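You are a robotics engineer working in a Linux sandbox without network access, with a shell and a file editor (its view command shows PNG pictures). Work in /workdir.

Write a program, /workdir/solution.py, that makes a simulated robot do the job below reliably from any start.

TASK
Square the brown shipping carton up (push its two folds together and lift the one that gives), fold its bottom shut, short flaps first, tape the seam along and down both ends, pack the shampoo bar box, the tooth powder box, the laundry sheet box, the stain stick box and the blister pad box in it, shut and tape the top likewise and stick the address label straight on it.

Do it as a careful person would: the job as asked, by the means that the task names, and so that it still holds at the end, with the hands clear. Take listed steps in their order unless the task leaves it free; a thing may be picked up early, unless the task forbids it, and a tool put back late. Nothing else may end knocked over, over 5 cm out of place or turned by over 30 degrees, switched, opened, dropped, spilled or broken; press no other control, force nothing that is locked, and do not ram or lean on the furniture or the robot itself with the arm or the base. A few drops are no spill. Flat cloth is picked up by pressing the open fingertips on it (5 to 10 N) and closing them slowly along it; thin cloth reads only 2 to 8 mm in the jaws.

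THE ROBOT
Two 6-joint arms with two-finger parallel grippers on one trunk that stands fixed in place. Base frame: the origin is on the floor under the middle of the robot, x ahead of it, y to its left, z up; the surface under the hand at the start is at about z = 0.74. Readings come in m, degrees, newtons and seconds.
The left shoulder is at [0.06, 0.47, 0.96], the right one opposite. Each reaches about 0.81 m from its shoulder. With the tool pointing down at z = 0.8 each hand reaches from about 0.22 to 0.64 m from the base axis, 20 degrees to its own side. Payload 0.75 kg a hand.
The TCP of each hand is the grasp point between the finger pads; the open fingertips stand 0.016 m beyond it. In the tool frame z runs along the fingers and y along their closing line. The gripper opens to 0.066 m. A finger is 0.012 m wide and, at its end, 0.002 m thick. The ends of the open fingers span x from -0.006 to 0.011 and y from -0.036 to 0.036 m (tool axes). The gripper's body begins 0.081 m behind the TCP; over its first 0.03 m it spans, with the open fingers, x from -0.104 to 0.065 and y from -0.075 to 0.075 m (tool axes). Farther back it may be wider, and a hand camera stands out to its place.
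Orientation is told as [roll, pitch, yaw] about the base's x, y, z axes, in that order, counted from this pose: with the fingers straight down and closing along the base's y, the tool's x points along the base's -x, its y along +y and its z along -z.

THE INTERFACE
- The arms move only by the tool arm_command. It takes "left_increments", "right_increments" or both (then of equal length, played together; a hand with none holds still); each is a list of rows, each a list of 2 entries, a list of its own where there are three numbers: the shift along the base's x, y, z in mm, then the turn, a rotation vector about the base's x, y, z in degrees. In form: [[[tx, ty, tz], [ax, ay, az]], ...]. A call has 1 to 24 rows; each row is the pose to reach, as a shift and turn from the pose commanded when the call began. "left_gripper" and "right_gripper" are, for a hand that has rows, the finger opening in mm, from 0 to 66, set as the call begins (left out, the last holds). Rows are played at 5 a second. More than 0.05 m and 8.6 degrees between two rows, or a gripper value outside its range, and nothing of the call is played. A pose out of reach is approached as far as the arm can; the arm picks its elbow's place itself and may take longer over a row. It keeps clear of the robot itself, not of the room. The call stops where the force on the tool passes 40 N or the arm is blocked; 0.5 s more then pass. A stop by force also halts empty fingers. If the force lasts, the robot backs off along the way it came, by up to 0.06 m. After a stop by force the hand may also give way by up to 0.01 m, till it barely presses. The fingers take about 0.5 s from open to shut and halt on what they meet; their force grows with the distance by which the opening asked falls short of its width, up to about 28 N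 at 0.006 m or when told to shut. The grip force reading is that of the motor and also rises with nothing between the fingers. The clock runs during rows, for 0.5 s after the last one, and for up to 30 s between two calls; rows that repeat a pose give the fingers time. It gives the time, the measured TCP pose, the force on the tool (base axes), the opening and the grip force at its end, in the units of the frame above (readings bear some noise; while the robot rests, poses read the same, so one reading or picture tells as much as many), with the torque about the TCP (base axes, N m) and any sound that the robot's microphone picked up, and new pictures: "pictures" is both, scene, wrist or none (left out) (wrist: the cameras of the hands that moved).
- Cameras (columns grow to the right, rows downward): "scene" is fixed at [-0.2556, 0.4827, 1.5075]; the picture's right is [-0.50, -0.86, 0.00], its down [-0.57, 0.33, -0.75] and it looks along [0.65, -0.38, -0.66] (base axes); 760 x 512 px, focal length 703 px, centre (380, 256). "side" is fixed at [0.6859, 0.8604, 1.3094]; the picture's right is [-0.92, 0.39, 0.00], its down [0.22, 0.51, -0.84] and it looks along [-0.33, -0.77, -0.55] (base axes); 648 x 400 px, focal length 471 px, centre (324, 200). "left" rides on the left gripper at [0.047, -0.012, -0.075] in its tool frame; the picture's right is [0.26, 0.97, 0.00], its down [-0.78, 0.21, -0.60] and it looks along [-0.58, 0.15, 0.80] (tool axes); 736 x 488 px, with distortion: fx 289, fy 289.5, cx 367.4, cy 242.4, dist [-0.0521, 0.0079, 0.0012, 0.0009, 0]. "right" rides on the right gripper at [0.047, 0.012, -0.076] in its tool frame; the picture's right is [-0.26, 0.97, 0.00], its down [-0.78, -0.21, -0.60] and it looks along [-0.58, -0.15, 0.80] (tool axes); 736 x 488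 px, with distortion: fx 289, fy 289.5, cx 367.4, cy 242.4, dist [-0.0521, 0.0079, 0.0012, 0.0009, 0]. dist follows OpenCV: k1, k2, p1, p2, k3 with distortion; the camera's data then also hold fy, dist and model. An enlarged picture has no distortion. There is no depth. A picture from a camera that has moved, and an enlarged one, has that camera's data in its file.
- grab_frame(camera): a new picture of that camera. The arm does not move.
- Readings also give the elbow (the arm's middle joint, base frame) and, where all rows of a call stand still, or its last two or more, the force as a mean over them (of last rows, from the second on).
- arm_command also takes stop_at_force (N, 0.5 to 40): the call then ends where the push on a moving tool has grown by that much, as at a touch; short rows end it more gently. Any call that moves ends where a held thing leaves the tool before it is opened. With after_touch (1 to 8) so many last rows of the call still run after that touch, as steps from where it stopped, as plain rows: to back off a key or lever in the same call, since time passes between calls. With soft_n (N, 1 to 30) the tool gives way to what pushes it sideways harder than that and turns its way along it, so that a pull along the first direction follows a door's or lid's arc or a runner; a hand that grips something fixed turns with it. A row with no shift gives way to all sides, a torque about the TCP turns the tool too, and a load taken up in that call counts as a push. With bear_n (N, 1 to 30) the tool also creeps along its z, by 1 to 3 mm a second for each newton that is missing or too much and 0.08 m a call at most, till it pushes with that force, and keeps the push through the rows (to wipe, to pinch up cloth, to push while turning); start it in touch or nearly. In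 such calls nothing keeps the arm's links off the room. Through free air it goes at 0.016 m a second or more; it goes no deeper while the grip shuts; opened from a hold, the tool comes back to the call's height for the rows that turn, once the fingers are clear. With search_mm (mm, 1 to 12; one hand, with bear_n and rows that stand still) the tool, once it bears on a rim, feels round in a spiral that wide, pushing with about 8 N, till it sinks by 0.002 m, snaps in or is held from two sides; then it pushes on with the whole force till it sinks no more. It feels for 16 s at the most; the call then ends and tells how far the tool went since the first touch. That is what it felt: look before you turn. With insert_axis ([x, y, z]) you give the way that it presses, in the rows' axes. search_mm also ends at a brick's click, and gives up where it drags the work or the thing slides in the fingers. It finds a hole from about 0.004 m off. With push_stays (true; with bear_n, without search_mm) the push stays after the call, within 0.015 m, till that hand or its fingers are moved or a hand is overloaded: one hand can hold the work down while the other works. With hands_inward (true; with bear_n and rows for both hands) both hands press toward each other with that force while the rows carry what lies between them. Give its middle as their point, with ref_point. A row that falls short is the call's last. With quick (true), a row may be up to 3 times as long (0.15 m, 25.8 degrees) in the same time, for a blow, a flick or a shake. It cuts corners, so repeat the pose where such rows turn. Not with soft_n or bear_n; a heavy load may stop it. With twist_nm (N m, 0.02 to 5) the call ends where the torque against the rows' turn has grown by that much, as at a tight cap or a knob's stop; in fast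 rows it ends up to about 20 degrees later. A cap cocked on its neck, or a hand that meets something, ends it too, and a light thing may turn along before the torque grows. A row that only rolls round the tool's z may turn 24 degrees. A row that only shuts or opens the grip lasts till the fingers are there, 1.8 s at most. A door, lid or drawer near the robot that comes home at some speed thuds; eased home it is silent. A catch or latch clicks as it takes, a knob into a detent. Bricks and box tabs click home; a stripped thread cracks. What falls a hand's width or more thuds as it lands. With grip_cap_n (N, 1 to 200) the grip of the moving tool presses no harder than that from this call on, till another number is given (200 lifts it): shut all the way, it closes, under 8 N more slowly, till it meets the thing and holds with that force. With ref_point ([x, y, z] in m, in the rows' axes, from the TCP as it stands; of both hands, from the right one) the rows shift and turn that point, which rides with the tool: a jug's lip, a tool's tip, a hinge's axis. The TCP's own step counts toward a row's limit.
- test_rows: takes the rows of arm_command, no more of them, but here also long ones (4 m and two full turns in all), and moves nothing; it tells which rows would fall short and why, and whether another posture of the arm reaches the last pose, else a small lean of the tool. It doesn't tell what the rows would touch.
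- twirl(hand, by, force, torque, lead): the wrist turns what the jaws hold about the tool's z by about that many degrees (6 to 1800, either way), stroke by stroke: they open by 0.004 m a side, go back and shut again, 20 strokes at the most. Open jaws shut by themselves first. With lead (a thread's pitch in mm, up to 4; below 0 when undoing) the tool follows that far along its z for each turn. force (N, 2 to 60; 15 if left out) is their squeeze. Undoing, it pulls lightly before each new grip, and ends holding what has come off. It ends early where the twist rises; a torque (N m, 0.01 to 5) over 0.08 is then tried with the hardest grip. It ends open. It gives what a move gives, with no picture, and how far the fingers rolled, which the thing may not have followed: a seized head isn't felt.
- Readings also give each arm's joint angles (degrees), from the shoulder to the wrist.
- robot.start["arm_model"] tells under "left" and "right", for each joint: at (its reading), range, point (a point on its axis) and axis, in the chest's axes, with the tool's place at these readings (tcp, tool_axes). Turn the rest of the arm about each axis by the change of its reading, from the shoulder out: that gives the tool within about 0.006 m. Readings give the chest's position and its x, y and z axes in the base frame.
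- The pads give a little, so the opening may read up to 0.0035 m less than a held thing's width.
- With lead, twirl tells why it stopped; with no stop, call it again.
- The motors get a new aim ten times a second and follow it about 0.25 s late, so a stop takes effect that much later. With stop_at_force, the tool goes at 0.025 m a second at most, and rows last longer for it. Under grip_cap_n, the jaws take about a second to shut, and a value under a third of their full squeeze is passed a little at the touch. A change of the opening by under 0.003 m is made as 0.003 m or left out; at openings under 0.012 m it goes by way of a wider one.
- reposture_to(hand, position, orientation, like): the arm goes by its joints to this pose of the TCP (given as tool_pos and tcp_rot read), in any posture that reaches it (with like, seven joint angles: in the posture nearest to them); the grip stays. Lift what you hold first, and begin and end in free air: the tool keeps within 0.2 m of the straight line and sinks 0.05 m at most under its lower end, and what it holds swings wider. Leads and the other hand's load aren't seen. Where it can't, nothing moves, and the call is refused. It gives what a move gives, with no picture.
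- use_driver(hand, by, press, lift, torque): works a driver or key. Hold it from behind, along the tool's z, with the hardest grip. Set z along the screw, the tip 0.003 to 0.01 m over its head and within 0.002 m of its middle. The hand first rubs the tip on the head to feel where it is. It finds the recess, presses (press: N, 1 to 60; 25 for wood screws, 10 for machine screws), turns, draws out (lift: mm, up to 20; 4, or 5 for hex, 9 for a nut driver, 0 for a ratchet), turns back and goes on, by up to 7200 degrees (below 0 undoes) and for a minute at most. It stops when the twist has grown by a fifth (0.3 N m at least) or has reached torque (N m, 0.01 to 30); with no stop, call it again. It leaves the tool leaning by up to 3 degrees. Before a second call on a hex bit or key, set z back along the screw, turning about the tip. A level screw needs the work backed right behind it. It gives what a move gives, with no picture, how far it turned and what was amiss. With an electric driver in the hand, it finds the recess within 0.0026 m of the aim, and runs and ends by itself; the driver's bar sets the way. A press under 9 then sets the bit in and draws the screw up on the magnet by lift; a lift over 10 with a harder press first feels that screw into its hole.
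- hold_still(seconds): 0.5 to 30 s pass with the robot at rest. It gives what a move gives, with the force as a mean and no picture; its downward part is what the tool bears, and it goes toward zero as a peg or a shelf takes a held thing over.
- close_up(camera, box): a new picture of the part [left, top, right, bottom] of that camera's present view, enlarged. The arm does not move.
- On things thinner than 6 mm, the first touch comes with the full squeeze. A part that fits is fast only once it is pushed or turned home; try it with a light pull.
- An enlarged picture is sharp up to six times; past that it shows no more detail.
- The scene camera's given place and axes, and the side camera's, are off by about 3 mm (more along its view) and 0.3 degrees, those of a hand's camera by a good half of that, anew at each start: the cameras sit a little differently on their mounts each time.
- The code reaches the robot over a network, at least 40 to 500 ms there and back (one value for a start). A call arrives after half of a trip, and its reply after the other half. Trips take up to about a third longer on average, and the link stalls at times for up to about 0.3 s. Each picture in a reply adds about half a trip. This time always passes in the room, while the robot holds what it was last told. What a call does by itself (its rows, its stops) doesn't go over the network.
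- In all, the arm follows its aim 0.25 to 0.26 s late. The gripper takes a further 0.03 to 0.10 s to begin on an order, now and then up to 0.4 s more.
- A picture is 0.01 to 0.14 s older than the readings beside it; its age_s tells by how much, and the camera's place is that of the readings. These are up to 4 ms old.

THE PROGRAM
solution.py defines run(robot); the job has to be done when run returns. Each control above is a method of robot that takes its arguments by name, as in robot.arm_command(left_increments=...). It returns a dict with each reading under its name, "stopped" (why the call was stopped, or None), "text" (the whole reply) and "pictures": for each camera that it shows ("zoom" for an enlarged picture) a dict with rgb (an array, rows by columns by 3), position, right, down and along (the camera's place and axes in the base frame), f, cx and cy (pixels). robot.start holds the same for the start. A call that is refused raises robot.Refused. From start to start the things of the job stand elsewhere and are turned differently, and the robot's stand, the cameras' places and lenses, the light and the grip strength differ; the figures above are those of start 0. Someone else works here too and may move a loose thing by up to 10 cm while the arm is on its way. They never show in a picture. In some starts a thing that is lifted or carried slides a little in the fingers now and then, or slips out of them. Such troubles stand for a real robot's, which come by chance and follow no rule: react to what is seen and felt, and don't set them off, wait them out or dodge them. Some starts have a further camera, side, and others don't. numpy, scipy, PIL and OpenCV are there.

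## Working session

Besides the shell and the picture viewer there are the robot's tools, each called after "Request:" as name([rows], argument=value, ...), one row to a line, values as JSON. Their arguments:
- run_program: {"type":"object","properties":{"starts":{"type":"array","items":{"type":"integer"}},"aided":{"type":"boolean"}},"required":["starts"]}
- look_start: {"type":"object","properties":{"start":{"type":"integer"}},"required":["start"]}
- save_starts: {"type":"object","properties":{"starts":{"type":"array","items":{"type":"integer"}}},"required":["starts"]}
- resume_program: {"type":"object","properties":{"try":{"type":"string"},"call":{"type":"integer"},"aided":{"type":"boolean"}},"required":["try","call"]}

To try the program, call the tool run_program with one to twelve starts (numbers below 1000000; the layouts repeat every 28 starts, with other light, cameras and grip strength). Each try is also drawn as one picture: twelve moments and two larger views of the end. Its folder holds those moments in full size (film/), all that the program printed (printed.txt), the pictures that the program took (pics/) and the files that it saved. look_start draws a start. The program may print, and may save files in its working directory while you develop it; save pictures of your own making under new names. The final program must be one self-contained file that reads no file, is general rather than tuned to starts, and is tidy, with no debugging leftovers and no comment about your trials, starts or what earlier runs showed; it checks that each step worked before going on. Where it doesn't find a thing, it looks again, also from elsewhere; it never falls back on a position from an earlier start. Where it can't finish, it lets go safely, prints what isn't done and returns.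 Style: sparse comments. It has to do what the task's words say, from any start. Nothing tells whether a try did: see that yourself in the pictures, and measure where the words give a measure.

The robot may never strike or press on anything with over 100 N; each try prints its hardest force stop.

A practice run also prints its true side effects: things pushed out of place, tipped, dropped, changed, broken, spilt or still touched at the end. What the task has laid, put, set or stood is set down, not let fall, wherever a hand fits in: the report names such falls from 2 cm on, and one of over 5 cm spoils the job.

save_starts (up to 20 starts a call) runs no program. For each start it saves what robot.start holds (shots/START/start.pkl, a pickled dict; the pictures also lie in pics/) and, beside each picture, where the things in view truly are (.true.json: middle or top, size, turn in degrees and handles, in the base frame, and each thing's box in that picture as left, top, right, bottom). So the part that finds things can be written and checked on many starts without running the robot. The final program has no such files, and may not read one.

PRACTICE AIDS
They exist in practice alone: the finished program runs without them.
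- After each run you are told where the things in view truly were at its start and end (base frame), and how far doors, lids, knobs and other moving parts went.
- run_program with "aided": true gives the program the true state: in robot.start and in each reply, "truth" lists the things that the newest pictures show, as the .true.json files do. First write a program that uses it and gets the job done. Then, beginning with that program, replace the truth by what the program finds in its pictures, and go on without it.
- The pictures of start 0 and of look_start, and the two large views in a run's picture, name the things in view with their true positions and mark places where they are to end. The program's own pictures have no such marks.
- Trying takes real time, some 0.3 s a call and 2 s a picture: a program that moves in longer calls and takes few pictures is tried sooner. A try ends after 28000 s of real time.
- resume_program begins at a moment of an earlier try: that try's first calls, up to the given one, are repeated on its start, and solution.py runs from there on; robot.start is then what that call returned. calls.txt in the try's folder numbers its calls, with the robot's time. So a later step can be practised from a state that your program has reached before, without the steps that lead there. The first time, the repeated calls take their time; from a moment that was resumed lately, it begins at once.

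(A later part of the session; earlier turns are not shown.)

```bash
cd /workdir; cat src/a_base.py src/b_arm.py
```

```text
"""Erects a flat carton, tapes its bottom, packs five boxes, tapes its top and labels it."""
from functools import cached_property, partial

import cv2
import numpy as np
from scipy.spatial import cKDTree
from scipy.spatial.transform import Rotation

X, Y, Z = np.eye(3)
TOOL0 = np.diag([-1.0, 1.0, -1.0])
HANDS = ("left", "right")
TABLE = 0.74


def vec(*a):
    return np.array(a, float)


def unit(v):
    v = np.asarray(v, float)
    return v / (np.linalg.norm(v) + 1e-12)


def norm(v):
    return float(np.linalg.norm(v))


def grid(*axes):
    return np.stack(np.meshgrid(*axes, indexing="ij"), -1).reshape(-1, len(axes))


def sincos(degrees):
    return np.sin(np.radians(degrees)), np.cos(np.radians(degrees))


def rot(axis, degrees):
    return from_rotvec(unit(axis) * degrees)


def rotvec(R):
    return Rotation.from_matrix(R).as_rotvec(degrees=True)


def from_rotvec(v):
    return cv2.Rodrigues(np.radians(np.array(v, float)))[0]


def wrap(a, period=360.0):
    return (a + period / 2) % period - period / 2


def heading(v):
    return float(np.degrees(np.arctan2(v[1], v[0])))


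def toward(azimuth, dip=0.0):
    a, d = np.radians([azimuth, dip])
    return vec(np.cos(a) * np.cos(d), np.sin(a) * np.cos(d), -np.sin(d))


class Pose:
    def __init__(self, p, R=None):
        self.p = np.array(p, float)
        self.R = np.eye(3) if R is None else np.array(R, float)

    @property
    def yaw(self):
        return heading(self.R[:, 0])

    def __matmul__(self, o):
        if isinstance(o, Pose):
            return Pose(self.p + self.R @ o.p, self.R @ o.R)
        return np.asarray(o, float) @ self.R.T + self.p

    def inv(self):
        return Pose(-self.R.T @ self.p, self.R.T)

    def moved(self, d):
        return Pose(self.p + d, self.R)

    def turned(self, axis, degrees, about=None):
        R = rot(axis, degrees)
        c = self.p if about is None else np.asarray(about, float)
        return Pose(c + R @ (self.p - c), R @ self.R)

    def blend(self, o, s):
        return Pose(self.p + s * (o.p - self.p), from_rotvec(s * rotvec(o.R @ self.R.T)) @ self.R)

    def gap(self, o):
        return norm(o.p - self.p), norm(rotvec(o.R @ self.R.T))


def level(x, y, z, yaw):
    return Pose((x, y, z), rot(Z, yaw))


def aim(fingers, closing):
    """Tool axes with z along `fingers` and y as near to `closing` as can be."""
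    z = unit(fingers)
    y = unit(np.asarray(closing, float) - z * np.dot(closing, z))
    return np.column_stack([np.cross(y, z), y, z])


def from_rpy(rpy):
    return Rotation.from_euler("xyz", rpy, degrees=True).as_matrix() @ TOOL0


def to_rpy(R):
    return Rotation.from_matrix(R @ TOOL0).as_euler("xyz", degrees=True)


class Block:
    """A cuboid."""

    CORNERS = grid(*[(-0.5, 0.5)] * 3)

    def __init__(self, pose, size):
        self.pose, self.size = pose if isinstance(pose, Pose) else Pose(pose), np.array(size, float)

    def at(self, frame):
        return Block(frame @ self.pose, self.size)

    def distance(self, points):
        d = np.abs((points - self.pose.p) @ self.pose.R) - self.size / 2
        return np.linalg.norm(np.maximum(d, 0), axis=-1) + np.minimum(d.max(-1), 0)

    def corners(self):
        return self.pose @ (self.CORNERS * self.size)
class Chain:
    """One arm's kinematics, taken from the robot's own description."""

    def __init__(self, model, chest):
        keep = [0, 1, 3, 4, 5, 6]
        self.at = np.array(model["at"])[keep]
        self.range = np.array(model["range"])[keep]
        self.point = np.array(model["point"])[keep] + chest
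        self.axis = np.array([unit(a) for a in np.array(model["axis"])[keep]])
        self.tool = Pose(np.array(model["tcp"]) + chest, Rotation.from_matrix(np.array(model["tool_axes"]).T).as_matrix())
        self.shoulder, elbow, wrist = self.point[1], self.point[2], self.point[4]
        self.upper, self.fore, self.hand = norm(elbow - self.shoulder), norm(wrist - elbow), norm(self.tool.p - wrist)
        self.side = self.axis[0][2]
        self.crank = np.degrees(np.arccos((elbow - self.shoulder)[2] / self.upper))
        self.crank *= np.sign(np.dot(elbow - self.shoulder, toward(self.side * self.at[0])))
        self.crank -= self.at[1]

    def solve(self, pose, near=None):
        """Joint angles for a tool pose and their margin to the limits (degrees; below 0: out of reach)."""
        w = pose.p - self.hand * pose.R[:, 2] - self.shoulder
        azimuth, d = heading(w), norm(w)
        c = (d * d - self.upper ** 2 - self.fore ** 2) / (2 * self.upper * self.fore)
        bend = np.degrees(np.arccos(np.clip(c, -1, 1)))
        lean = np.degrees(np.arctan2(np.hypot(w[0], w[1]), w[2]))
        lean -= np.degrees(np.arctan2(self.fore * np.sin(np.radians(bend)), self.upper + self.fore * np.cos(np.radians(bend))))
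        local = (rot(Z, azimuth) @ rot(Y, lean + bend)).T @ pose.R
        b = np.degrees(np.arccos(np.clip(local[2, 2], -1, 1)))
        a = heading(local[:, 2])
        if near is not None and b < 1.5:
            a, b = self.side * near[3], b * np.cos(np.radians(a - self.side * near[3]))
        best = None
        for roll, pitch in ((a, b), (wrap(a + 180), -b)):
            spin = heading(((rot(Z, roll) @ rot(Y, pitch)).T @ local)[:, 0])
            q = vec(self.side * azimuth, lean - self.crank, bend + self.crank, self.side * roll, pitch, self.side * spin)
            if near is not None:
                q[[3, 5]] = near[[3, 5]] + wrap(q[[3, 5]] - near[[3, 5]])
            cost = -pitch if near is None else np.abs(q - near)[3:].sum()
            if best is None or cost < best[0]:
                best = cost, q
        q = best[1]
        margin = min((q - self.range[:, 0]).min(), (self.range[:, 1] - q).min(), (self.upper + self.fore - d) * 400)
        return q, margin

    def links(self, q):
        """A point and the axis of each joint, and the tool pose."""
        p, R, points, axes = vec(0, 0, 0), np.eye(3), [], []
        for k in range(6):
            points.append(p + R @ self.point[k])
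            axes.append(R @ self.axis[k])
            R = R @ rot(self.axis[k], q[k] - self.at[k])
            p = points[k] - R @ self.point[k]
        return np.array(points), np.array(axes), Pose(p, R) @ self.tool

    def forward(self, q):
        return self.links(q)[2]

    def jacobian(self, q):
        points, axes, tool = self.links(q)
        return np.vstack([np.cross(axes, tool.p - points).T, axes.T])

    def torques(self, q, loads=()):
        """Joint torques of the arm's own weight and of loads (force, place in the tool frame)."""
        points, axes, tool = self.links(q)
        forces = [(1, -7.8 * Z, (points[1] + points[2]) / 2), (2, -8.8 * Z, (points[2] + points[4]) / 2), (5, -7.8 * Z, tool @ vec(0, 0, -0.1))]
        forces += [(5, f, tool @ p) for f, p in loads]
        return sum((np.cross(p - points, f) * axes).sum(1) * (np.arange(6) <= last) for last, f, p in forces)


BODY = np.vstack([grid((-0.018, 0.018), np.linspace(-0.076, 0.076, 5), (-0.075, -0.1)), grid([-0.104], (-0.022, 0.022), [-0.095]),
                  grid([-0.113], (-0.022, 0.022), [-0.118]), grid([-0.075], (-0.022, 0.022), (-0.09, -0.138)),
                  grid([0.064], (-0.022, 0.022), (-0.072, -0.095)), grid((-0.035, 0.035), (-0.035, 0.035), (-0.15, -0.21))])
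PLATFORM = Block((-0.2, 0, 0.44), (0.76, 1.6, 0.8))


def fingers(jaws):
    shape = ((0.006, 0.002, 0.016), (0.011, 0.012, -0.01), (0.02, 0.022, -0.035))
    return np.array([(0.002 + sx * x, sy * (jaws / 2 + y), z) for sy in (-1, 1) for sx in (-1, 1) for x, y, z in shape])


def hand(azimuth, dip, roll=0.0):
    """Tool axes for fingers pointing that way. Roll 0: jaws level, the hand's high side up; 180: down."""
    z = toward(azimuth, dip)
    return rot(z, roll) @ aim(z, toward(azimuth + 90))


def tip_at(p, R, x=0.0025, y=0.0):
    return Pose(p - R @ vec(x, y, 0.016), R)


class Arm:
    """Turns true tool poses into commands that make up for sag, joint friction and encoder offsets."""

    FRICTION = vec(0.15, 0.22, 0.33, 0.22, 0.18, 0.14)
    LOADED_FRICTION = vec(0, 0.08, 0.02, 0, 0, 0)
    SAG = vec(0.85, 0.15, 0.14, 0.62, 0.35, 1.0)
    FLEX = vec(0, 0.03, 0.1, 0.5, 0.1, 0)

    def __init__(self, name, start):
        self.name = name
        self.chain = Chain(start["arm_model"][name], np.array(start["chest position"], float))
        self.offset, self.drift, self.bias, self.way = np.zeros((4, 6))
        self.cargo, self.load, self.held, self.push, self.point = None, [], [], vec(0, 0, 0), vec(0, 0, 0.016)
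        self.read(start)
        self.resume()

    def read(self, reply):
        self.told = Pose(reply[self.name + "_tool_pos"], from_rpy(reply[self.name + "_tcp_rot"]))
        self.q = self.chain.solve(self.told, np.delete(reply[self.name + "_joint angles"], 2))[0]
        self.width, self.force = reply[self.name + "_gripper_width"], np.array(reply[self.name + "_ft_force"], float)

    def strain(self, q):
        return self.chain.torques(q, self.load + [(-self.push, self.point)])

    def true_joints(self, q):
        return q + self.offset + self.FLEX * self.strain(q)

    @property
    def pose(self):
        return self.chain.forward(self.true_joints(self.q))

    def let_be(self):
        """Take the place where the tool stands as its goal."""
        self.goal, self.aim = self.pose, self.q.copy()

    def resume(self):
        """Start anew from the command that holds the arm where it is."""
        self.let_be()
        self.sent = self.chain.forward(self.q - self.SAG * self.strain(self.q) - self.drift)

    def command(self, pose):
        q = self.chain.solve(pose, self.aim + self.offset)[0] - self.offset
        weight = self.strain(q)
        q -= self.FLEX * weight
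        step = q - self.aim
        self.way = np.clip(self.way + step / 0.04, -1, 1)
        self.bias *= np.exp(-np.abs(step).max() / 40)
        self.goal, self.aim = pose, q
        band = self.FRICTION + self.LOADED_FRICTION * np.abs(weight)
        return self.chain.forward(q - self.SAG * weight + band * self.way - self.drift - self.bias)

    def learn(self):
        """Put what the free arm is off by down to the model."""
        off = np.clip(self.q - self.aim, -1, 1)
        self.drift, self.bias = np.clip(self.drift + 0.35 * off, -1, 1), np.clip(self.bias + 0.65 * off, -1, 1)
        self.aim = self.q.copy()

    def ease(self, poses):
        """The least margin of these poses to the joints' limits and to a straight wrist (degrees)."""
        return min(min(margin, q[4] - 6) for q, margin in map(self.chain.solve, poses))

    def drawn_in(self, pose):
        """The pose, brought toward the shoulder as far as it takes to reach it."""
        way = unit((self.chain.shoulder - pose.p) * (1, 1, 0))
        return next((p for p in (pose.moved(d * way) for d in np.arange(0, 0.2, 0.01)) if self.chain.solve(p)[1] > 4), pose)

    def in_sight(self):
        """The corners of each finger and of what they hold, as the hand's camera has them before it."""
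        shape = ((0.009, 0.006, 0.019), (0.014, 0.016, -0.01), (0.03, 0.029, -0.048))
        finger = np.array([(0.002 + sx * x, self.width / 2 + dy, z) for sx in (-1, 1) for x, y, z in shape for dy in (-0.003, y)])
        return [finger, finger * (1, -1, 1), *[Block(b.pose, b.size + 0.01).corners() for b in self.held]]

    def room(self, pose, jaws, blocks):
        """How far the hand, its load and the forearm stay from the blocks (m), and the joints from their limits (degrees)."""
        q, margin = self.chain.solve(pose)
        if margin < 0:
            return 0, margin
        joints = self.chain.links(q)[0]
        points = np.vstack([np.linspace(joints[4], joints[2], 6), pose @ np.vstack([BODY, fingers(jaws), *[b.corners() for b in self.held]])])
        gaps = np.min([b.distance(points) for b in [*blocks, PLATFORM]], 0)
        return min(gaps[:6].min() - 0.04, gaps[6:].min(), points[6:6 + len(BODY), 2].min() - TABLE), min(margin, q[4] - 6)

    @property
    def tip(self):
        return self.pose @ self.point

    @property
    def lag(self):
        return self.goal.p - self.pose.p
```

```bash
cd /workdir; cat src/c_cam.py src/d_robot.py
```

```text
BARE, WHITE, BROWN, ORANGE, RED, YELLOW, GREEN, TEAL, BLUE, PINK, DARK, UNSEEN = range(12)


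def hue_chart():
    """The colour class by log(red / green) and log(blue / green), counted from the bare table's."""
    lines = [((0, 0), (0.015, -0.07)), ((-0.05, 0.12), (-0.1, 0.17)), ((0.15, -0.22), (0.22, -0.56)), ((0.33, -0.7), (0.45, -2.9)),
             ((0.75, -0.1), (1.4, -1.1)), ((0.04, -0.4), (0.12, -2.9)), ((-0.24, -0.07), (-1, -0.85)), ((-0.32, 0.13), (-1.9, 0.1)),
             ((-0.24, 0.3), (-1.2, 0.7)), ((0.2, 0.18), (0.5, 0.3))]
    tree = cKDTree(np.vstack([np.linspace(a, b, 60) for a, b in lines]))
    return (tree.query(grid(np.arange(-200, 200), np.arange(-300, 100)) / 100)[1] // 60).astype(np.uint8).reshape(400, 400)


HUES = hue_chart()


def weigh(*pairs):
    """Per colour class: how much it speaks for a thing or against it."""
    weights = np.zeros(12, np.float32)
    for kinds, weight in pairs:
        weights[np.array(kinds)] = weight
    return weights


class View:
    """A picture without distortion, with its camera."""

    def __init__(self, picture, name):
        self.name, self.rgb = name, np.asarray(picture["rgb"])
        self.told = Pose(picture["position"], Rotation.from_matrix(np.column_stack([picture[k] for k in ("right", "down", "along")])).as_matrix())
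        self.f, self.c = vec(picture["f"], picture.get("fy", picture["f"])), vec(picture["cx"], picture["cy"])
        self.size = vec(self.rgb.shape[1], self.rgb.shape[0])
        self.pose, self.slack, self.table, self.hidden = self.told, 5, vec(204, 188, 157), []
        if np.any(picture.get("dist")):
            K = np.array([[self.f[0], 0, self.c[0]], [0, self.f[1], self.c[1]], [0, 0, 1]])
            self.rgb = cv2.undistort(self.rgb, K, np.array(picture["dist"], float))

    def depth(self, points):
        return (points - self.pose.p) @ self.pose.R[:, 2]

    def steepness(self, points):
        d = self.pose.p - points
        return np.maximum(d[..., 2], 0) / np.linalg.norm(d, axis=-1)

    def project(self, points, pose=None):
        pose = pose or self.pose
        p = (np.asarray(points, float) - pose.p) @ pose.R
        return np.clip(p[..., :2] / np.maximum(p[..., 2:], 1e-4), -9, 9) * self.f + self.c

    def sample(self, image, pixels, outside=0, how=cv2.INTER_LINEAR):
        px = np.asarray(pixels, np.float32)
        flat = px.reshape(-1, px.shape[-2], 2)
        got = cv2.remap(image, flat[..., 0], flat[..., 1], how, borderMode=cv2.BORDER_CONSTANT, borderValue=outside)
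        return got.reshape(px.shape[:-1] + image.shape[2:])

    def kinds_at(self, points):
        return self.sample(self.kinds, self.project(points), UNSEEN, cv2.INTER_NEAREST)

    @cached_property
    def logs(self):
        return np.log(cv2.GaussianBlur(self.rgb.astype(np.float32), (0, 0), 0.6) + 4)

    @cached_property
    def kinds(self):
        f = self.logs - np.log(self.table + 4).astype(np.float32)
        a, b = (np.clip(100 * (f[..., k] - f[..., 1]) + zero + 0.5, 0, 399).astype(int) for k, zero in ((0, 200), (2, 300)))
        kinds = HUES[a, b]
        dimmest = vec(-0.85, -0.7, -1.2, -1.2, -1.2, -1.1, -1.3, -1.1, -0.85, -1.1)
        kinds = np.where(f.max(2) < dimmest[kinds], np.uint8(DARK), kinds)
        for points in self.hidden:
            cv2.fillConvexPoly(kinds, cv2.convexHull(self.project(points).astype(np.int32)), UNSEEN)
        return kinds


def table_colour(views):
    """The commonest pale colour on the table's plane."""
    spots = grid(np.arange(0.3, 0.66, 0.01), np.arange(-0.6, 0.6, 0.01), [TABLE])
    f = np.vstack([v.sample(v.logs, v.project(spots)) for v in views])
    hue = f[:, [0, 2]] - f[:, 1:2]
    pale = (f[:, 1] > 4.5) & (np.abs(hue - (0.07, -0.19)) < (0.11, 0.12)).all(1)
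    if pale.sum() < 30:
        return views[0].table
    f, hue = f[pale], hue[pale]
    crowd = cKDTree(hue).query_ball_point(hue[::7], 0.02, return_length=True)
    return np.exp(np.median(f[np.abs(hue - hue[::7][crowd.argmax()]).max(1) < 0.03], 0)) - 4
class Trouble(Exception):
    """A step did not work."""


def each(value):
    return dict.fromkeys(HANDS, value)


class Machine:
    """Moves both arms."""

    def __init__(self, robot):
        self.robot = robot
        self.arms = {name: Arm(name, robot.start) for name in HANDS}
        self.left, self.right = self.arms.values()
        self.stopped, self.rips = None, 0

    def obstacles(self):
        return []

    def touch_with(self, left, right=None):
        self.left.point, self.right.point = vec(*left), vec(*(right or left))

    def move(self, left=None, right=None, speed=0.15, turn=37.0, grip=None, push=None, rest=0, may_stop=False, **options):
        """Take the hands along their poses, leg by leg in step (m/s, degrees/s). By hand: grip in mm, push in N at the end."""
        grip = dict(grip or {})
        push = {name: (self.arms[name].push, np.zeros(3) + force) for name, force in (push or {}).items()}
        paths = {name: [] for name in [*grip, *push]}
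        paths.update({name: [p] if isinstance(p, Pose) else list(p) for name, p in zip(HANDS, (left, right)) if p is not None})
        legs = max(1, *map(len, paths.values()))
        for name, path in paths.items():
            path.insert(0, self.arms[name].goal)
            path += [path[-1]] * (legs + 1 - len(path))
        gaps = np.array([[path[k].gap(path[k + 1]) for k in range(legs)] for path in paths.values()])
        marks = np.r_[0, np.cumsum((gaps / (0.2 * vec(speed, turn))).max((0, 2)) + 1e-6)]
        marks *= max([1] + [norm(b - a) / 3 / marks[-1] for a, b in push.values()])
        tail = min(0.25 * marks[-1], 0.3) if marks[-1] > 0.5 else 0
        times = np.linspace(0, marks[-1] - tail, int(np.ceil(marks[-1] - tail - 1e-3)) + 1)[1:].tolist()
        times += [marks[-1]] * (rest + (tail > 0 or not times))
        arms = [self.arms[name] for name in paths]
        rows = [[arm.sent for arm in arms]]
        for time in times:
            s = np.interp(time, marks, np.arange(legs + 1))
            k = min(int(s), legs - 1)
            for name, (old, new) in push.items():
                self.arms[name].push = old + (new - old) * time / marks[-1]
            last, row = rows[-1], [arm.command(paths[arm.name][k].blend(paths[arm.name][k + 1], s - k)) for arm in arms]
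            parts = int(max((a.gap(b) / vec(0.048, 8.4)).max() for a, b in zip(last, row))) + 1
            rows += [[a.blend(b, (n + 1) / parts) for a, b in zip(last, row)] for n in range(parts)]
        for first in range(1, len(rows), 24):
            call = dict(options)
            for arm, poses in zip(arms, zip(*rows[first:first + 24])):
                call[arm.name + "_increments"] = [[(1000 * (p.p - arm.sent.p)).tolist(), rotvec(p.R @ arm.sent.R.T).tolist()] for p in poses]
                arm.sent = poses[-1]
                if arm.name in grip:
                    call[arm.name + "_gripper"] = float(grip.pop(arm.name))
            reply = self.robot.arm_command(**call)
            self.stopped = reply.get("stopped") or ("out of reach" if "out of reach" in reply["text"] else None)
            self.rips += "rip" in str(reply.get("heard"))
            for arm in self.arms.values():
                arm.read(reply)
                if self.stopped:
                    arm.push = vec(0, 0, 0)
                    arm.resume()
            if self.stopped and may_stop:
                return False
            if self.stopped:
                raise Trouble(f"the arms were stopped: {self.stopped}")
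        return True

    def both(self, pairs, **options):
        """Move both hands at the card. It may slip off a finger on the way."""
        for _ in range(2):
            if self.move(*zip(*pairs), may_stop=True, **options):
                return
            if "left the tool" not in self.stopped:
                raise Trouble(f"the arms were stopped: {self.stopped}")
            pairs = pairs[-1:]
        self.move(*zip(*pairs), **options)

    def settle(self, *arms, within=0.0008, tries=1):
        """Bring free hands exactly to their goals."""
        for _ in range(tries):
            off = [arm for arm in arms if norm(arm.lag) > within]
            for arm in off:
                arm.learn()
            if off:
                self.move(**{arm.name: arm.goal for arm in off})

    def feel(self, *arms, first=0.006, reach=0.02, step=0.003):
        """Step the hands down until each is held up."""
        free = {arm: (arm.goal, arm.tip[2]) for arm in arms}
        for far in np.arange(first, reach + step / 2, step):
            self.move(**{arm.name: pose.moved(-far * Z) for arm, (pose, _) in free.items()}, speed=0.025)
            free = {arm: start for arm, start in free.items() if far - (start[1] - arm.tip[2]) < 0.0025}
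            if not free:
                return True
        return False

    def route(self, arm, goal):
        """The way by the joints to a pose or to joint angles, arched over what is in the way."""
        here = arm.chain.solve(arm.goal, arm.aim + arm.offset)[0]
        there = arm.chain.solve(goal)[0] if isinstance(goal, Pose) else goal
        steps, blocks, arches = np.linspace(0, 1, 25), self.obstacles(), []
        path = [arm.chain.forward(here + s * (there - here)) for s in steps]
        path = [p.moved(max(0, min(path[0].p[2], path[-1].p[2]) - p.p[2]) * Z) for p in path]
        need = min(0.025, *(arm.room(p, arm.width, blocks)[0] - 0.002 for p in (path[0], path[-1])))
        for height in np.arange(0, 0.2, 0.04):
            arch = [p.moved(height * min(1, 5 * s, 5 - 5 * s) * Z) for p, s in zip(path, steps)]
            arches.append((min(arm.room(p, arm.width, blocks)[0] for p in arch[1:-1]) - 0.02 * height, arch))
            if arches[-1][0] + 0.02 * height >= need:
                break
        return max(arches, key=lambda a: a[0])[1][1:]

    def swing(self, left=None, right=None, **options):
        paths = {name: self.route(self.arms[name], goal) for name, goal in zip(HANDS, (left, right)) if goal is not None}
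        return self.move(**paths, **{"speed": 0.2, **options})
```

```bash
cd /workdir; cat src/e_fit.py src/f_things.py src/f_things2.py
```

```text
def refine(residuals, x, spread, scale, rounds=2, worth=1):
    """Robust Gauss-Newton fit of x, held near 0 by its spread."""
    x = np.array(x, float)
    for _ in range(rounds):
        r = residuals(x)
        J = np.column_stack([(residuals(x + 0.01 * d) - r) / 0.01 for d in np.eye(len(x))])
        step = np.zeros(len(x))
        for _ in range(5):
            w = worth / (1 + ((r + J @ step) / scale) ** 2) / scale ** 2
            H = J.T @ (J * w[:, None]) + np.diag(spread ** -2.0)
            step = -np.linalg.solve(H, J.T @ (w * r) + x / spread ** 2)
        x += step
    return x, np.sqrt(np.diag(np.linalg.inv(H)))


class Outline:
    """Points on the edges of some blocks, and where pictures show the rim of their silhouette."""

    def __init__(self, blocks, weights, spacing):
        self.weights, rows = weights, []
        for k, block in enumerate(blocks):
            for axis, bit in enumerate((4, 2, 1)):
                n = round(block.size[axis] / spacing)
                rows += [(8 * k + a, 8 * k + a + bit, (i + 0.5) / n) for a in range(8) if not a & bit for i in range(n)]
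        self.a, self.b, self.s = map(np.array, zip(*rows))

    def points(self, blocks):
        corners = np.vstack([b.corners() for b in blocks])
        return corners[self.a] + self.s[:, None] * (corners[self.b] - corners[self.a])

    def rim(self, view, blocks, off):
        """Which points lie on the silhouette's rim, their pixels, outward normals and pixels per mm."""
        corners, points = np.vstack([b.corners() for b in blocks]), self.points(blocks)
        both, part = np.vstack([points, corners]), np.r_[self.a, :len(corners)] // 8
        depth, px = view.depth(both), view.project(both)
        mask = np.zeros(view.rgb.shape[:2], np.uint8)
        for k in range(len(blocks)):
            hull = px[(part == k) & (depth > 0.02)]
            if len(hull) > 2:
                cv2.fillConvexPoly(mask, cv2.convexHull((16 * hull).astype(np.int32)), 1, shift=4)
        px, depth = px[:len(points)], depth[:len(points)]
        t = view.project(points + 0.01 * (corners[self.b] - corners[self.a])) - px
        n = t[:, ::-1] * (1, -1) / (np.linalg.norm(t, axis=1, keepdims=True) + 1e-9)
        side = np.subtract(*(view.sample(mask, px + d * n, 9, cv2.INTER_NEAREST).astype(int) for d in (-1.7, 1.7)))
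        k = np.nonzero((np.abs(side) == 1) & (depth > 0.04))[0]
        zoom = view.f[0] / depth[k] / 1000
        n = n[k] * side[k, None]
        return k, px[k] + zoom[:, None] * off[:2] + n * off[2], n, zoom

    def across(self, view, px, n, steps):
        return self.weights[view.sample(view.kinds, px[:, None] + steps[..., None] * n[:, None], UNSEEN, cv2.INTER_NEAREST)]

    def find(self, view, blocks, off, reach):
        """Look across the rim, as far as `reach` mm, for where the thing's colours give way to others."""
        k, px, n, zoom = self.rim(view, blocks, off)
        if not len(k):
            return k, px, n, zoom
        pitch = np.maximum(reach * zoom, 3)[:, None] / 12
        steps = np.arange(-19.5, 20) * pitch
        total = np.cumsum(self.across(view, px, n, steps), 1)
        inner, outer = (total[:, 6:-6] - total[:, :-12]) / 6, (total[:, 12:] - total[:, 6:-6]) / 6
        places = steps[:, 6:-6] + pitch / 2
        best, rows = ((inner - outer) * (1 - 0.4 * (places / pitch / 14) ** 2)).argmax(1), np.arange(len(k))
        good = (inner[rows, best] > 0.45) & (outer[rows, best] < -0.45)
        return k[good], (px + places[rows, best, None] * n)[good], n[good], zoom[good]

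    def agreement(self, views, blocks, offs):
        """The share of the rim in sight that the pictures bear out, and how many points do."""
        good = bad = 0
        for view, off in zip(views, offs):
            k, px, n, zoom = self.rim(view, blocks, off)
            if len(k):
                inner, outer = self.across(view, px, n, np.maximum(4 * zoom, 2.5)[:, None] * (-1, 1)).T
                good, bad = good + np.sum((inner > 0) & (outer < 0)), bad + np.sum((inner < 0) | (outer > 0.9))
        return good / (good + bad + 3), good


class Fit:
    """A shape, given as blocks by its parameters, fitted to its silhouettes. Each picture may be a little off and its colours may bleed."""

    def __init__(self, views, shape, spread, weights, reach=25, spacing=0.012):
        outline, m = Outline(shape(np.zeros(len(spread))), weights, spacing), len(spread)
        spread = np.r_[spread, np.ravel([(v.slack, v.slack, 0.7) for v in views])]
        x = np.zeros(len(spread))
        for far in [reach] + [r for r in (40, 25, 15, 9, 5, 4) if r <= reach]:
            blocks = shape(x[:m])
            seen = [outline.find(v, blocks, off, far) for v, off in zip(views, x[m:].reshape(-1, 3))]
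            points = outline.points(blocks)
            slopes = np.array([(outline.points(shape(x[:m] + 0.1 * d)) - points) / 0.1 for d in np.eye(m)])

            def residuals(y, x=x):
                moved = points + np.tensordot(y[:m] - x[:m], slopes, 1)
                return np.concatenate([(((v.project(moved[k]) - px) * n).sum(1) + off[2]) / zoom + n @ off[:2]
                                       for v, (k, px, n, zoom), off in zip(views, seen, y[m:].reshape(-1, 3))])

            worth = np.concatenate([np.minimum(zoom, 1) * 15 / (len(k) + 30) for k, px, n, zoom in seen])
            x, doubt = refine(residuals, x, spread, max(far / 3, 1.5), 1, worth)
        self.x, self.doubt, self.offs = x[:m], doubt[:m], x[m:].reshape(-1, 3)
        self.share, self.support = outline.agreement(views, shape(self.x), self.offs)


class Plan:
    """The table from above, in cells."""

    CELL = 0.004
    XS, YS = np.arange(0.12, 0.92, CELL), np.arange(-0.8, 0.8, CELL)

    @classmethod
    def spots(cls, z):
        return grid(cls.XS, cls.YS, [z]).reshape(len(cls.XS), -1, 3)

    @classmethod
    def evidence(cls, views, weights, z):
        """What the pictures say of each cell at that height. Steep views count most."""
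        spots = cls.spots(z)
        votes = np.array([weights[v.kinds_at(spots)] for v in views])
        say = np.array([v.steepness(spots) ** 2 for v in views]) * (votes != 0)
        return ((votes * say).sum(0) / (say.sum(0) + 0.15)).astype(np.float32)

    @classmethod
    def search(cls, evidence, blocks, yaws, count=1, setting=None):
        """The likeliest places (x, y, yaw) for the footprint of the blocks, which stands out from its setting."""
        half = int((max(np.linalg.norm(b.corners()[:, :2], axis=1).max() for b in blocks + [setting or blocks[0]]) + 0.012) / cls.CELL) + 1
        span, scores = cls.CELL * np.arange(-half, half + 1), []
        for yaw in yaws:
            cells = grid(span, span, [0]) @ rot(Z, yaw)
            gap = lambda b: b.distance(cells + b.pose.p[2] * Z).reshape(len(span), -1)
            off = np.min([gap(b) for b in blocks], 0)
            inside, around = off <= 0, (off > 0) & (gap(setting) < 0 if setting else off < 0.012)
            kernel = inside / inside.sum() - (1 if setting else 0.5) * around / around.sum()
            scores.append(cv2.filter2D(evidence, -1, kernel.astype(np.float32), borderType=cv2.BORDER_CONSTANT))
        best, turn, places = np.max(scores, 0), np.argmax(scores, 0), []
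        for _ in range(count):
            i, j = np.unravel_index(best.argmax(), best.shape)
            places.append((cls.XS[i], cls.YS[j], yaws[turn[i, j]]))
            best[max(i - 10, 0):i + 11, max(j - 10, 0):j + 11] = -9
        return places

    @classmethod
    def read(cls, chart, points):
        i, j = (np.clip(np.rint((points[..., k] - axis[0]) / cls.CELL).astype(int), 0, len(axis) - 1) for k, axis in enumerate((cls.XS, cls.YS)))
        return chart[i, j]
LONG, SHORT, CARD = 0.24, 0.17, 0.0035
HALF_LONG, HALF_SHORT, FLAP, HALF = 0.051, 0.047, 0.086, 0.1366
TOP = HALF_LONG + CARD
FRONT, RIGHT, BACK, LEFT = range(4)
STAGES = OPEN, SHORT_IN, LONG_IN, SPRUNG, SHUT = (0, 0, 0, 0), (0, 56, 0, 56), (30, 80, 30, 80), (52, 87, 52, 87), (90, 90, 90, 90)
FLAT = Block((0, 0, 0.0062), (LONG + SHORT + 0.002, 2 * HALF - 0.002, 0.0085))
BOXES = {"shampoo bar": (GREEN, (0.07, 0.05, 0.034)), "tooth powder": (TEAL, (0.07, 0.045, 0.036)), "laundry sheet": (BLUE, (0.1, 0.052, 0.03)),
         "stain stick": (YELLOW, (0.095, 0.034, 0.032)), "blister pad": (PINK, (0.08, 0.048, 0.026))}
GUN_LEVEL, LABEL_LEVEL = TABLE + 0.029, TABLE + 0.075
GUN = [Block((-0.0885, -0.016, 0.003), (0.13, 0.02, 0.032)), Block(level(0.1227, -0.026, 0.003, -44.6), (0.075, 0.004, 0.048))]
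GUN += [Block(level(0.0356, 0.012, 0.003, a), (0.101, 0.02, 0.046)) for a in np.arange(0, 180, 22.5)]
GUN_HULL = [Block((-0.0885, -0.016, 0), (0.13, 0.024, 0.044)), Block((0.0356, 0, 0), (0.1, 0.12, 0.058)), Block((0.12, -0.028, 0), (0.07, 0.07, 0.058))]
LABEL = Block((0, 0, 0), (0.114, 0.076, 0.0004))
FEEDER = Block((0.026, 0, -0.038), (0.118, 0.12, 0.075))
CARDBOARD = weigh(([BROWN], 1), ([ORANGE], 0.8), ([BARE, WHITE], -1), ([GREEN, TEAL, BLUE, PINK], -0.7))
GUN_COLOURS = weigh(([RED, ORANGE], 1), ([PINK], 0.5), ([BARE, WHITE], -1), ([BROWN], -0.7))


def nudged(pose, x):
    return Pose(pose.p + vec(x[0], x[1], 0) / 1000, rot(Z, x[2]) @ pose.R)


def place(views, blocks, weights, guess, reach=25, spacing=0.01):
    """Slide and turn a thing on the table till it fits the pictures."""
    fit = Fit(views, lambda x: [b.at(nudged(guess, x)) for b in blocks], vec(40, 40, 25), weights, reach, spacing)
    fit.pose = nudged(guess, fit.x)
    return fit


def best_of(fits, share=0.5, support=12):
    """The first of the fits that is plainly right, else the best one that will do."""
    best = None
    for fit in fits:
        if fit.share > share and fit.support >= support and fit.doubt[:2].max() < 9 and (not best or fit.share > best.share):
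            best = fit
            if fit.share > 0.85:
                break
    return best


def share_of(views, block, colour):
    """How much of the block shows that colour, where it is in sight."""
    kinds = np.concatenate([v.kinds_at(block.pose @ (grid(*[np.linspace(-0.48, 0.48, 6)] * 3) * block.size)) for v in views])
    return np.sum(kinds == colour) / (np.sum(kinds < DARK) + 10)


def find_flat(views):
    """The flat carton's middle, its x toward the fold that gives. That is the end farther from the slots of the upper face."""
    places = Plan.search(Plan.evidence(views, CARDBOARD, TABLE + 0.01), [FLAT], np.arange(-150, 30, 5))
    fit = best_of(place(views, [FLAT], CARDBOARD, level(x, y, TABLE, yaw), 40, 0.015) for x, y, yaw in places)
    if fit:
        def slots(pose):
            dips = []
            for v in views:
                spots = pose @ grid(-0.035 + np.linspace(-0.012, 0.012, 25), np.r_[-0.12:-0.06:8j, 0.06:0.12:8j], [0.012]).reshape(25, -1, 3)
                light, card = v.sample(v.logs[..., 0], v.project(spots)), (v.kinds_at(spots) == BROWN)[[0, 1, -2, -1]].all(0)
                dips += list((np.median(light, 0) - light.min(0))[card])
            return np.median(dips) if len(dips) > 3 else np.nan

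        other = fit.pose.turned(Z, 180)
        return other if slots(other) > 1.5 * slots(fit.pose) + 0.05 else fit.pose


def find_box(views, name, near=None, mask=1):
    """A box as it lies: a block whose x is the longer side of its footprint."""
    colour, (a, b, c) = BOXES[name]
    weights = weigh(([colour], 1), ([WHITE], 0.7 if colour == BLUE else 0.3), ([BARE], -1), ([BROWN], -0.7))
    if colour == BLUE:
        weights[PINK] = 0.6

    def fitted(size, guess):
        fit = place(views, [Block((0, 0, 0), size)], weights, guess, 15, 0.006)
        fit.block, fit.share = Block(fit.pose, size), fit.share - 0.08 * (size[2] != c)
        fit.share *= share_of(views, fit.block, colour) > 0.08
        return fit

    def tries():
        if near:
            yield fitted(near.size, near.pose)
        own = cv2.GaussianBlur(Plan.evidence(views, weigh((range(DARK), -0.01), ([colour], 1)), TABLE + c), (0, 0), 5)
        evidence = np.where(own * mask > 0.25 * (own * mask).max(), Plan.evidence(views, weights, TABLE + c), np.float32(-1))
        for size in ((a, b, c), (a, c, b), (b, c, a)):
            for x, y, yaw in Plan.search(evidence, [Block((0, 0, 0), size)], np.arange(0, 180, 15), 2 if size[2] == c else 1):
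                yield fitted(size, level(x, y, TABLE + size[2] / 2, yaw))

    fit = best_of(tries())
    return fit and fit.block


def find_gun(views, near=None):
    def fitted(guess):
        fit = place(views, GUN, GUN_COLOURS, guess)
        fit.share *= share_of(views, GUN[0].at(fit.pose), RED) > 0.5
        return fit

    def tries():
        if near:
            yield fitted(near)
        for x, y, yaw in Plan.search(Plan.evidence(views, GUN_COLOURS, GUN_LEVEL + 0.015), GUN, np.arange(-180, 180, 10), 3):
            yield fitted(level(x, y, GUN_LEVEL, yaw))

    fit = best_of(tries(), 0.45, 20)
    return fit and fit.pose


def find_label(views, near=None):
    """The label's middle, its x pointing from the free end into the dark feeder."""
    def fitted(guess):
        steep = [v for v in views if v.steepness(guess.p) > 0.4] or views
        fit = place(steep, [LABEL], weigh(([WHITE], 1), ([DARK], -1), ([BARE], -0.7)), guess, 15, 0.006)
        rim = np.vstack([grid(np.linspace(-0.015, 0.07, 8), (-0.05, 0.05), [0]), grid([0.072], np.linspace(-0.04, 0.04, 8), [0])])
        around = np.concatenate([v.kinds_at(fit.pose @ rim) for v in steep])
        fit.share *= np.sum(around == DARK) > 0.7 * np.sum(around != UNSEEN)
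        return fit

    def tries():
        if near:
            yield fitted(near)
        evidence = Plan.evidence(views, weigh((range(DARK), 0.2), ([WHITE], 1), ([DARK], -1)), LABEL_LEVEL)
        for x, y, yaw in Plan.search(evidence, [LABEL], np.arange(-180, 180, 10), 4, FEEDER):
            yield fitted(level(x, y, LABEL_LEVEL, yaw))

    fit = best_of(tries(), 0.55)
    return fit and fit.pose


def find_edge(views):
    """The table's front edge: a frame on it whose x points onto the table."""
    spots, steps = Plan.spots(TABLE), 0
    for v in views:
        logs, bare = v.sample(v.logs, v.project(spots)), v.kinds_at(spots) == BARE
        step = np.linalg.norm(np.roll(logs, -1, 0) - np.roll(logs, 1, 0), axis=2)
        steps += np.clip(step - 0.06, 0, 0.25) * np.roll(bare, -2, 0) * np.roll(bare, -5, 0) * (np.roll(logs[..., 1], 2, 0) > 3.6)
    line = grid([0], np.arange(-0.55, 0.55, 0.008), [0])
    return max((level(x, 0, TABLE, yaw) for x in np.arange(0.14, 0.4, 0.004) for yaw in range(-12, 13)), key=lambda e: Plan.read(steps, e @ line).sum())
class Carton:
    """The opened carton. Its x runs along the long walls, its z toward the upper flaps. Flap angles count inward."""

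    def __init__(self, pose, corner=90.0, upper=OPEN, lower=OPEN):
        self.pose, self.corner, self.upper, self.lower, self.yaw = pose, corner, vec(*upper), vec(*lower), pose.yaw

    def but(self, **changes):
        return Carton(**{"pose": self.pose, "corner": self.corner, "upper": self.upper, "lower": self.lower, **changes})

    def hinge(self, k, end=1):
        """A flap's crease: x along it, y out of the carton, z along the unfolded flap."""
        sin, cos = sincos(self.corner)
        side = 1 if k in (RIGHT, BACK) else -1
        if k in (FRONT, BACK):
            p, out = side * SHORT / 2 * vec(cos, sin, 0) + end * HALF_LONG * Z, side * Y
        else:
            p, out = side * LONG / 2 * X + end * HALF_SHORT * Z, side * vec(sin, -cos, 0)
        return self.pose @ Pose(p, np.column_stack([end * out[1] * X - end * out[0] * Y, out, end * Z]))

    def flap(self, k, angle):
        return self.hinge(k) @ Pose((0, 0, 0), rot(X, angle))

    def blocks(self):
        plates = []
        for k, (length, half) in enumerate(((LONG, HALF_LONG), (SHORT, HALF_SHORT)) * 2):
            plates.append(Block((0, CARD / 2, -half), (length + CARD, CARD, 2 * half)).at(self.hinge(k)))
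            for end, angle in ((1, self.upper[k]), (-1, self.lower[k])):
                plates.append(Block((0, 0, FLAP / 2), (length - 0.005, CARD, FLAP)).at(self.hinge(k, end) @ Pose((0, CARD / 2, 0), rot(X, angle))))
        return plates

    def hull(self):
        corners = self.pose.inv() @ np.vstack([b.corners() for b in self.blocks()])
        return Block((corners.min(0) + corners.max(0)) / 2, np.ptp(corners, axis=0)).at(self.pose)

    def resting(self):
        return self.but(pose=self.pose.moved((TABLE - min(b.corners()[:, 2].min() for b in self.blocks())) * Z))


def find_carton(views, guess, skew=3.0, flaps=4.0):
    """Fit the carton's place, its corner and its upper flaps, which may be off by about `skew` and `flaps` degrees."""
    def fitted(start):
        make = lambda x: start.but(pose=nudged(start.pose, x), corner=start.corner + x[3], upper=start.upper + x[4:]).resting()
        fit = Fit(views, lambda x: make(x).blocks(), np.r_[30, 30, 15, skew, np.zeros(4) + flaps], CARDBOARD, 25, 0.015)
        fit.carton = make(fit.x)
        return fit

    def tries():
        yield fitted(guess)
        if guess.pose.R[2, 2] > 0.9:
            yield from (fitted(guess.but(upper=upper)) for upper in STAGES if np.abs(guess.upper - upper).max() > 15)
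        blocks = guess.resting().blocks()
        points = Outline(blocks, CARDBOARD, 0.04).points(blocks) - guess.pose.p
        shifts = grid(*[np.arange(-0.135, 0.14, 0.015)] * 2, [0])
        turns = np.arange(-50, 51, 10)
        scores = [sum(CARDBOARD[v.kinds_at(shifts[:, None] + guess.pose.p + points @ rot(Z, turn).T)].sum(1) for v in views) for turn in turns]
        k, n = np.unravel_index(np.argmax(scores), np.shape(scores))
        yield fitted(guess.but(pose=guess.pose.moved(shifts[n]).turned(Z, turns[k])))

    fit = best_of(tries(), 0.6, 60)
    return fit and fit.carton
```

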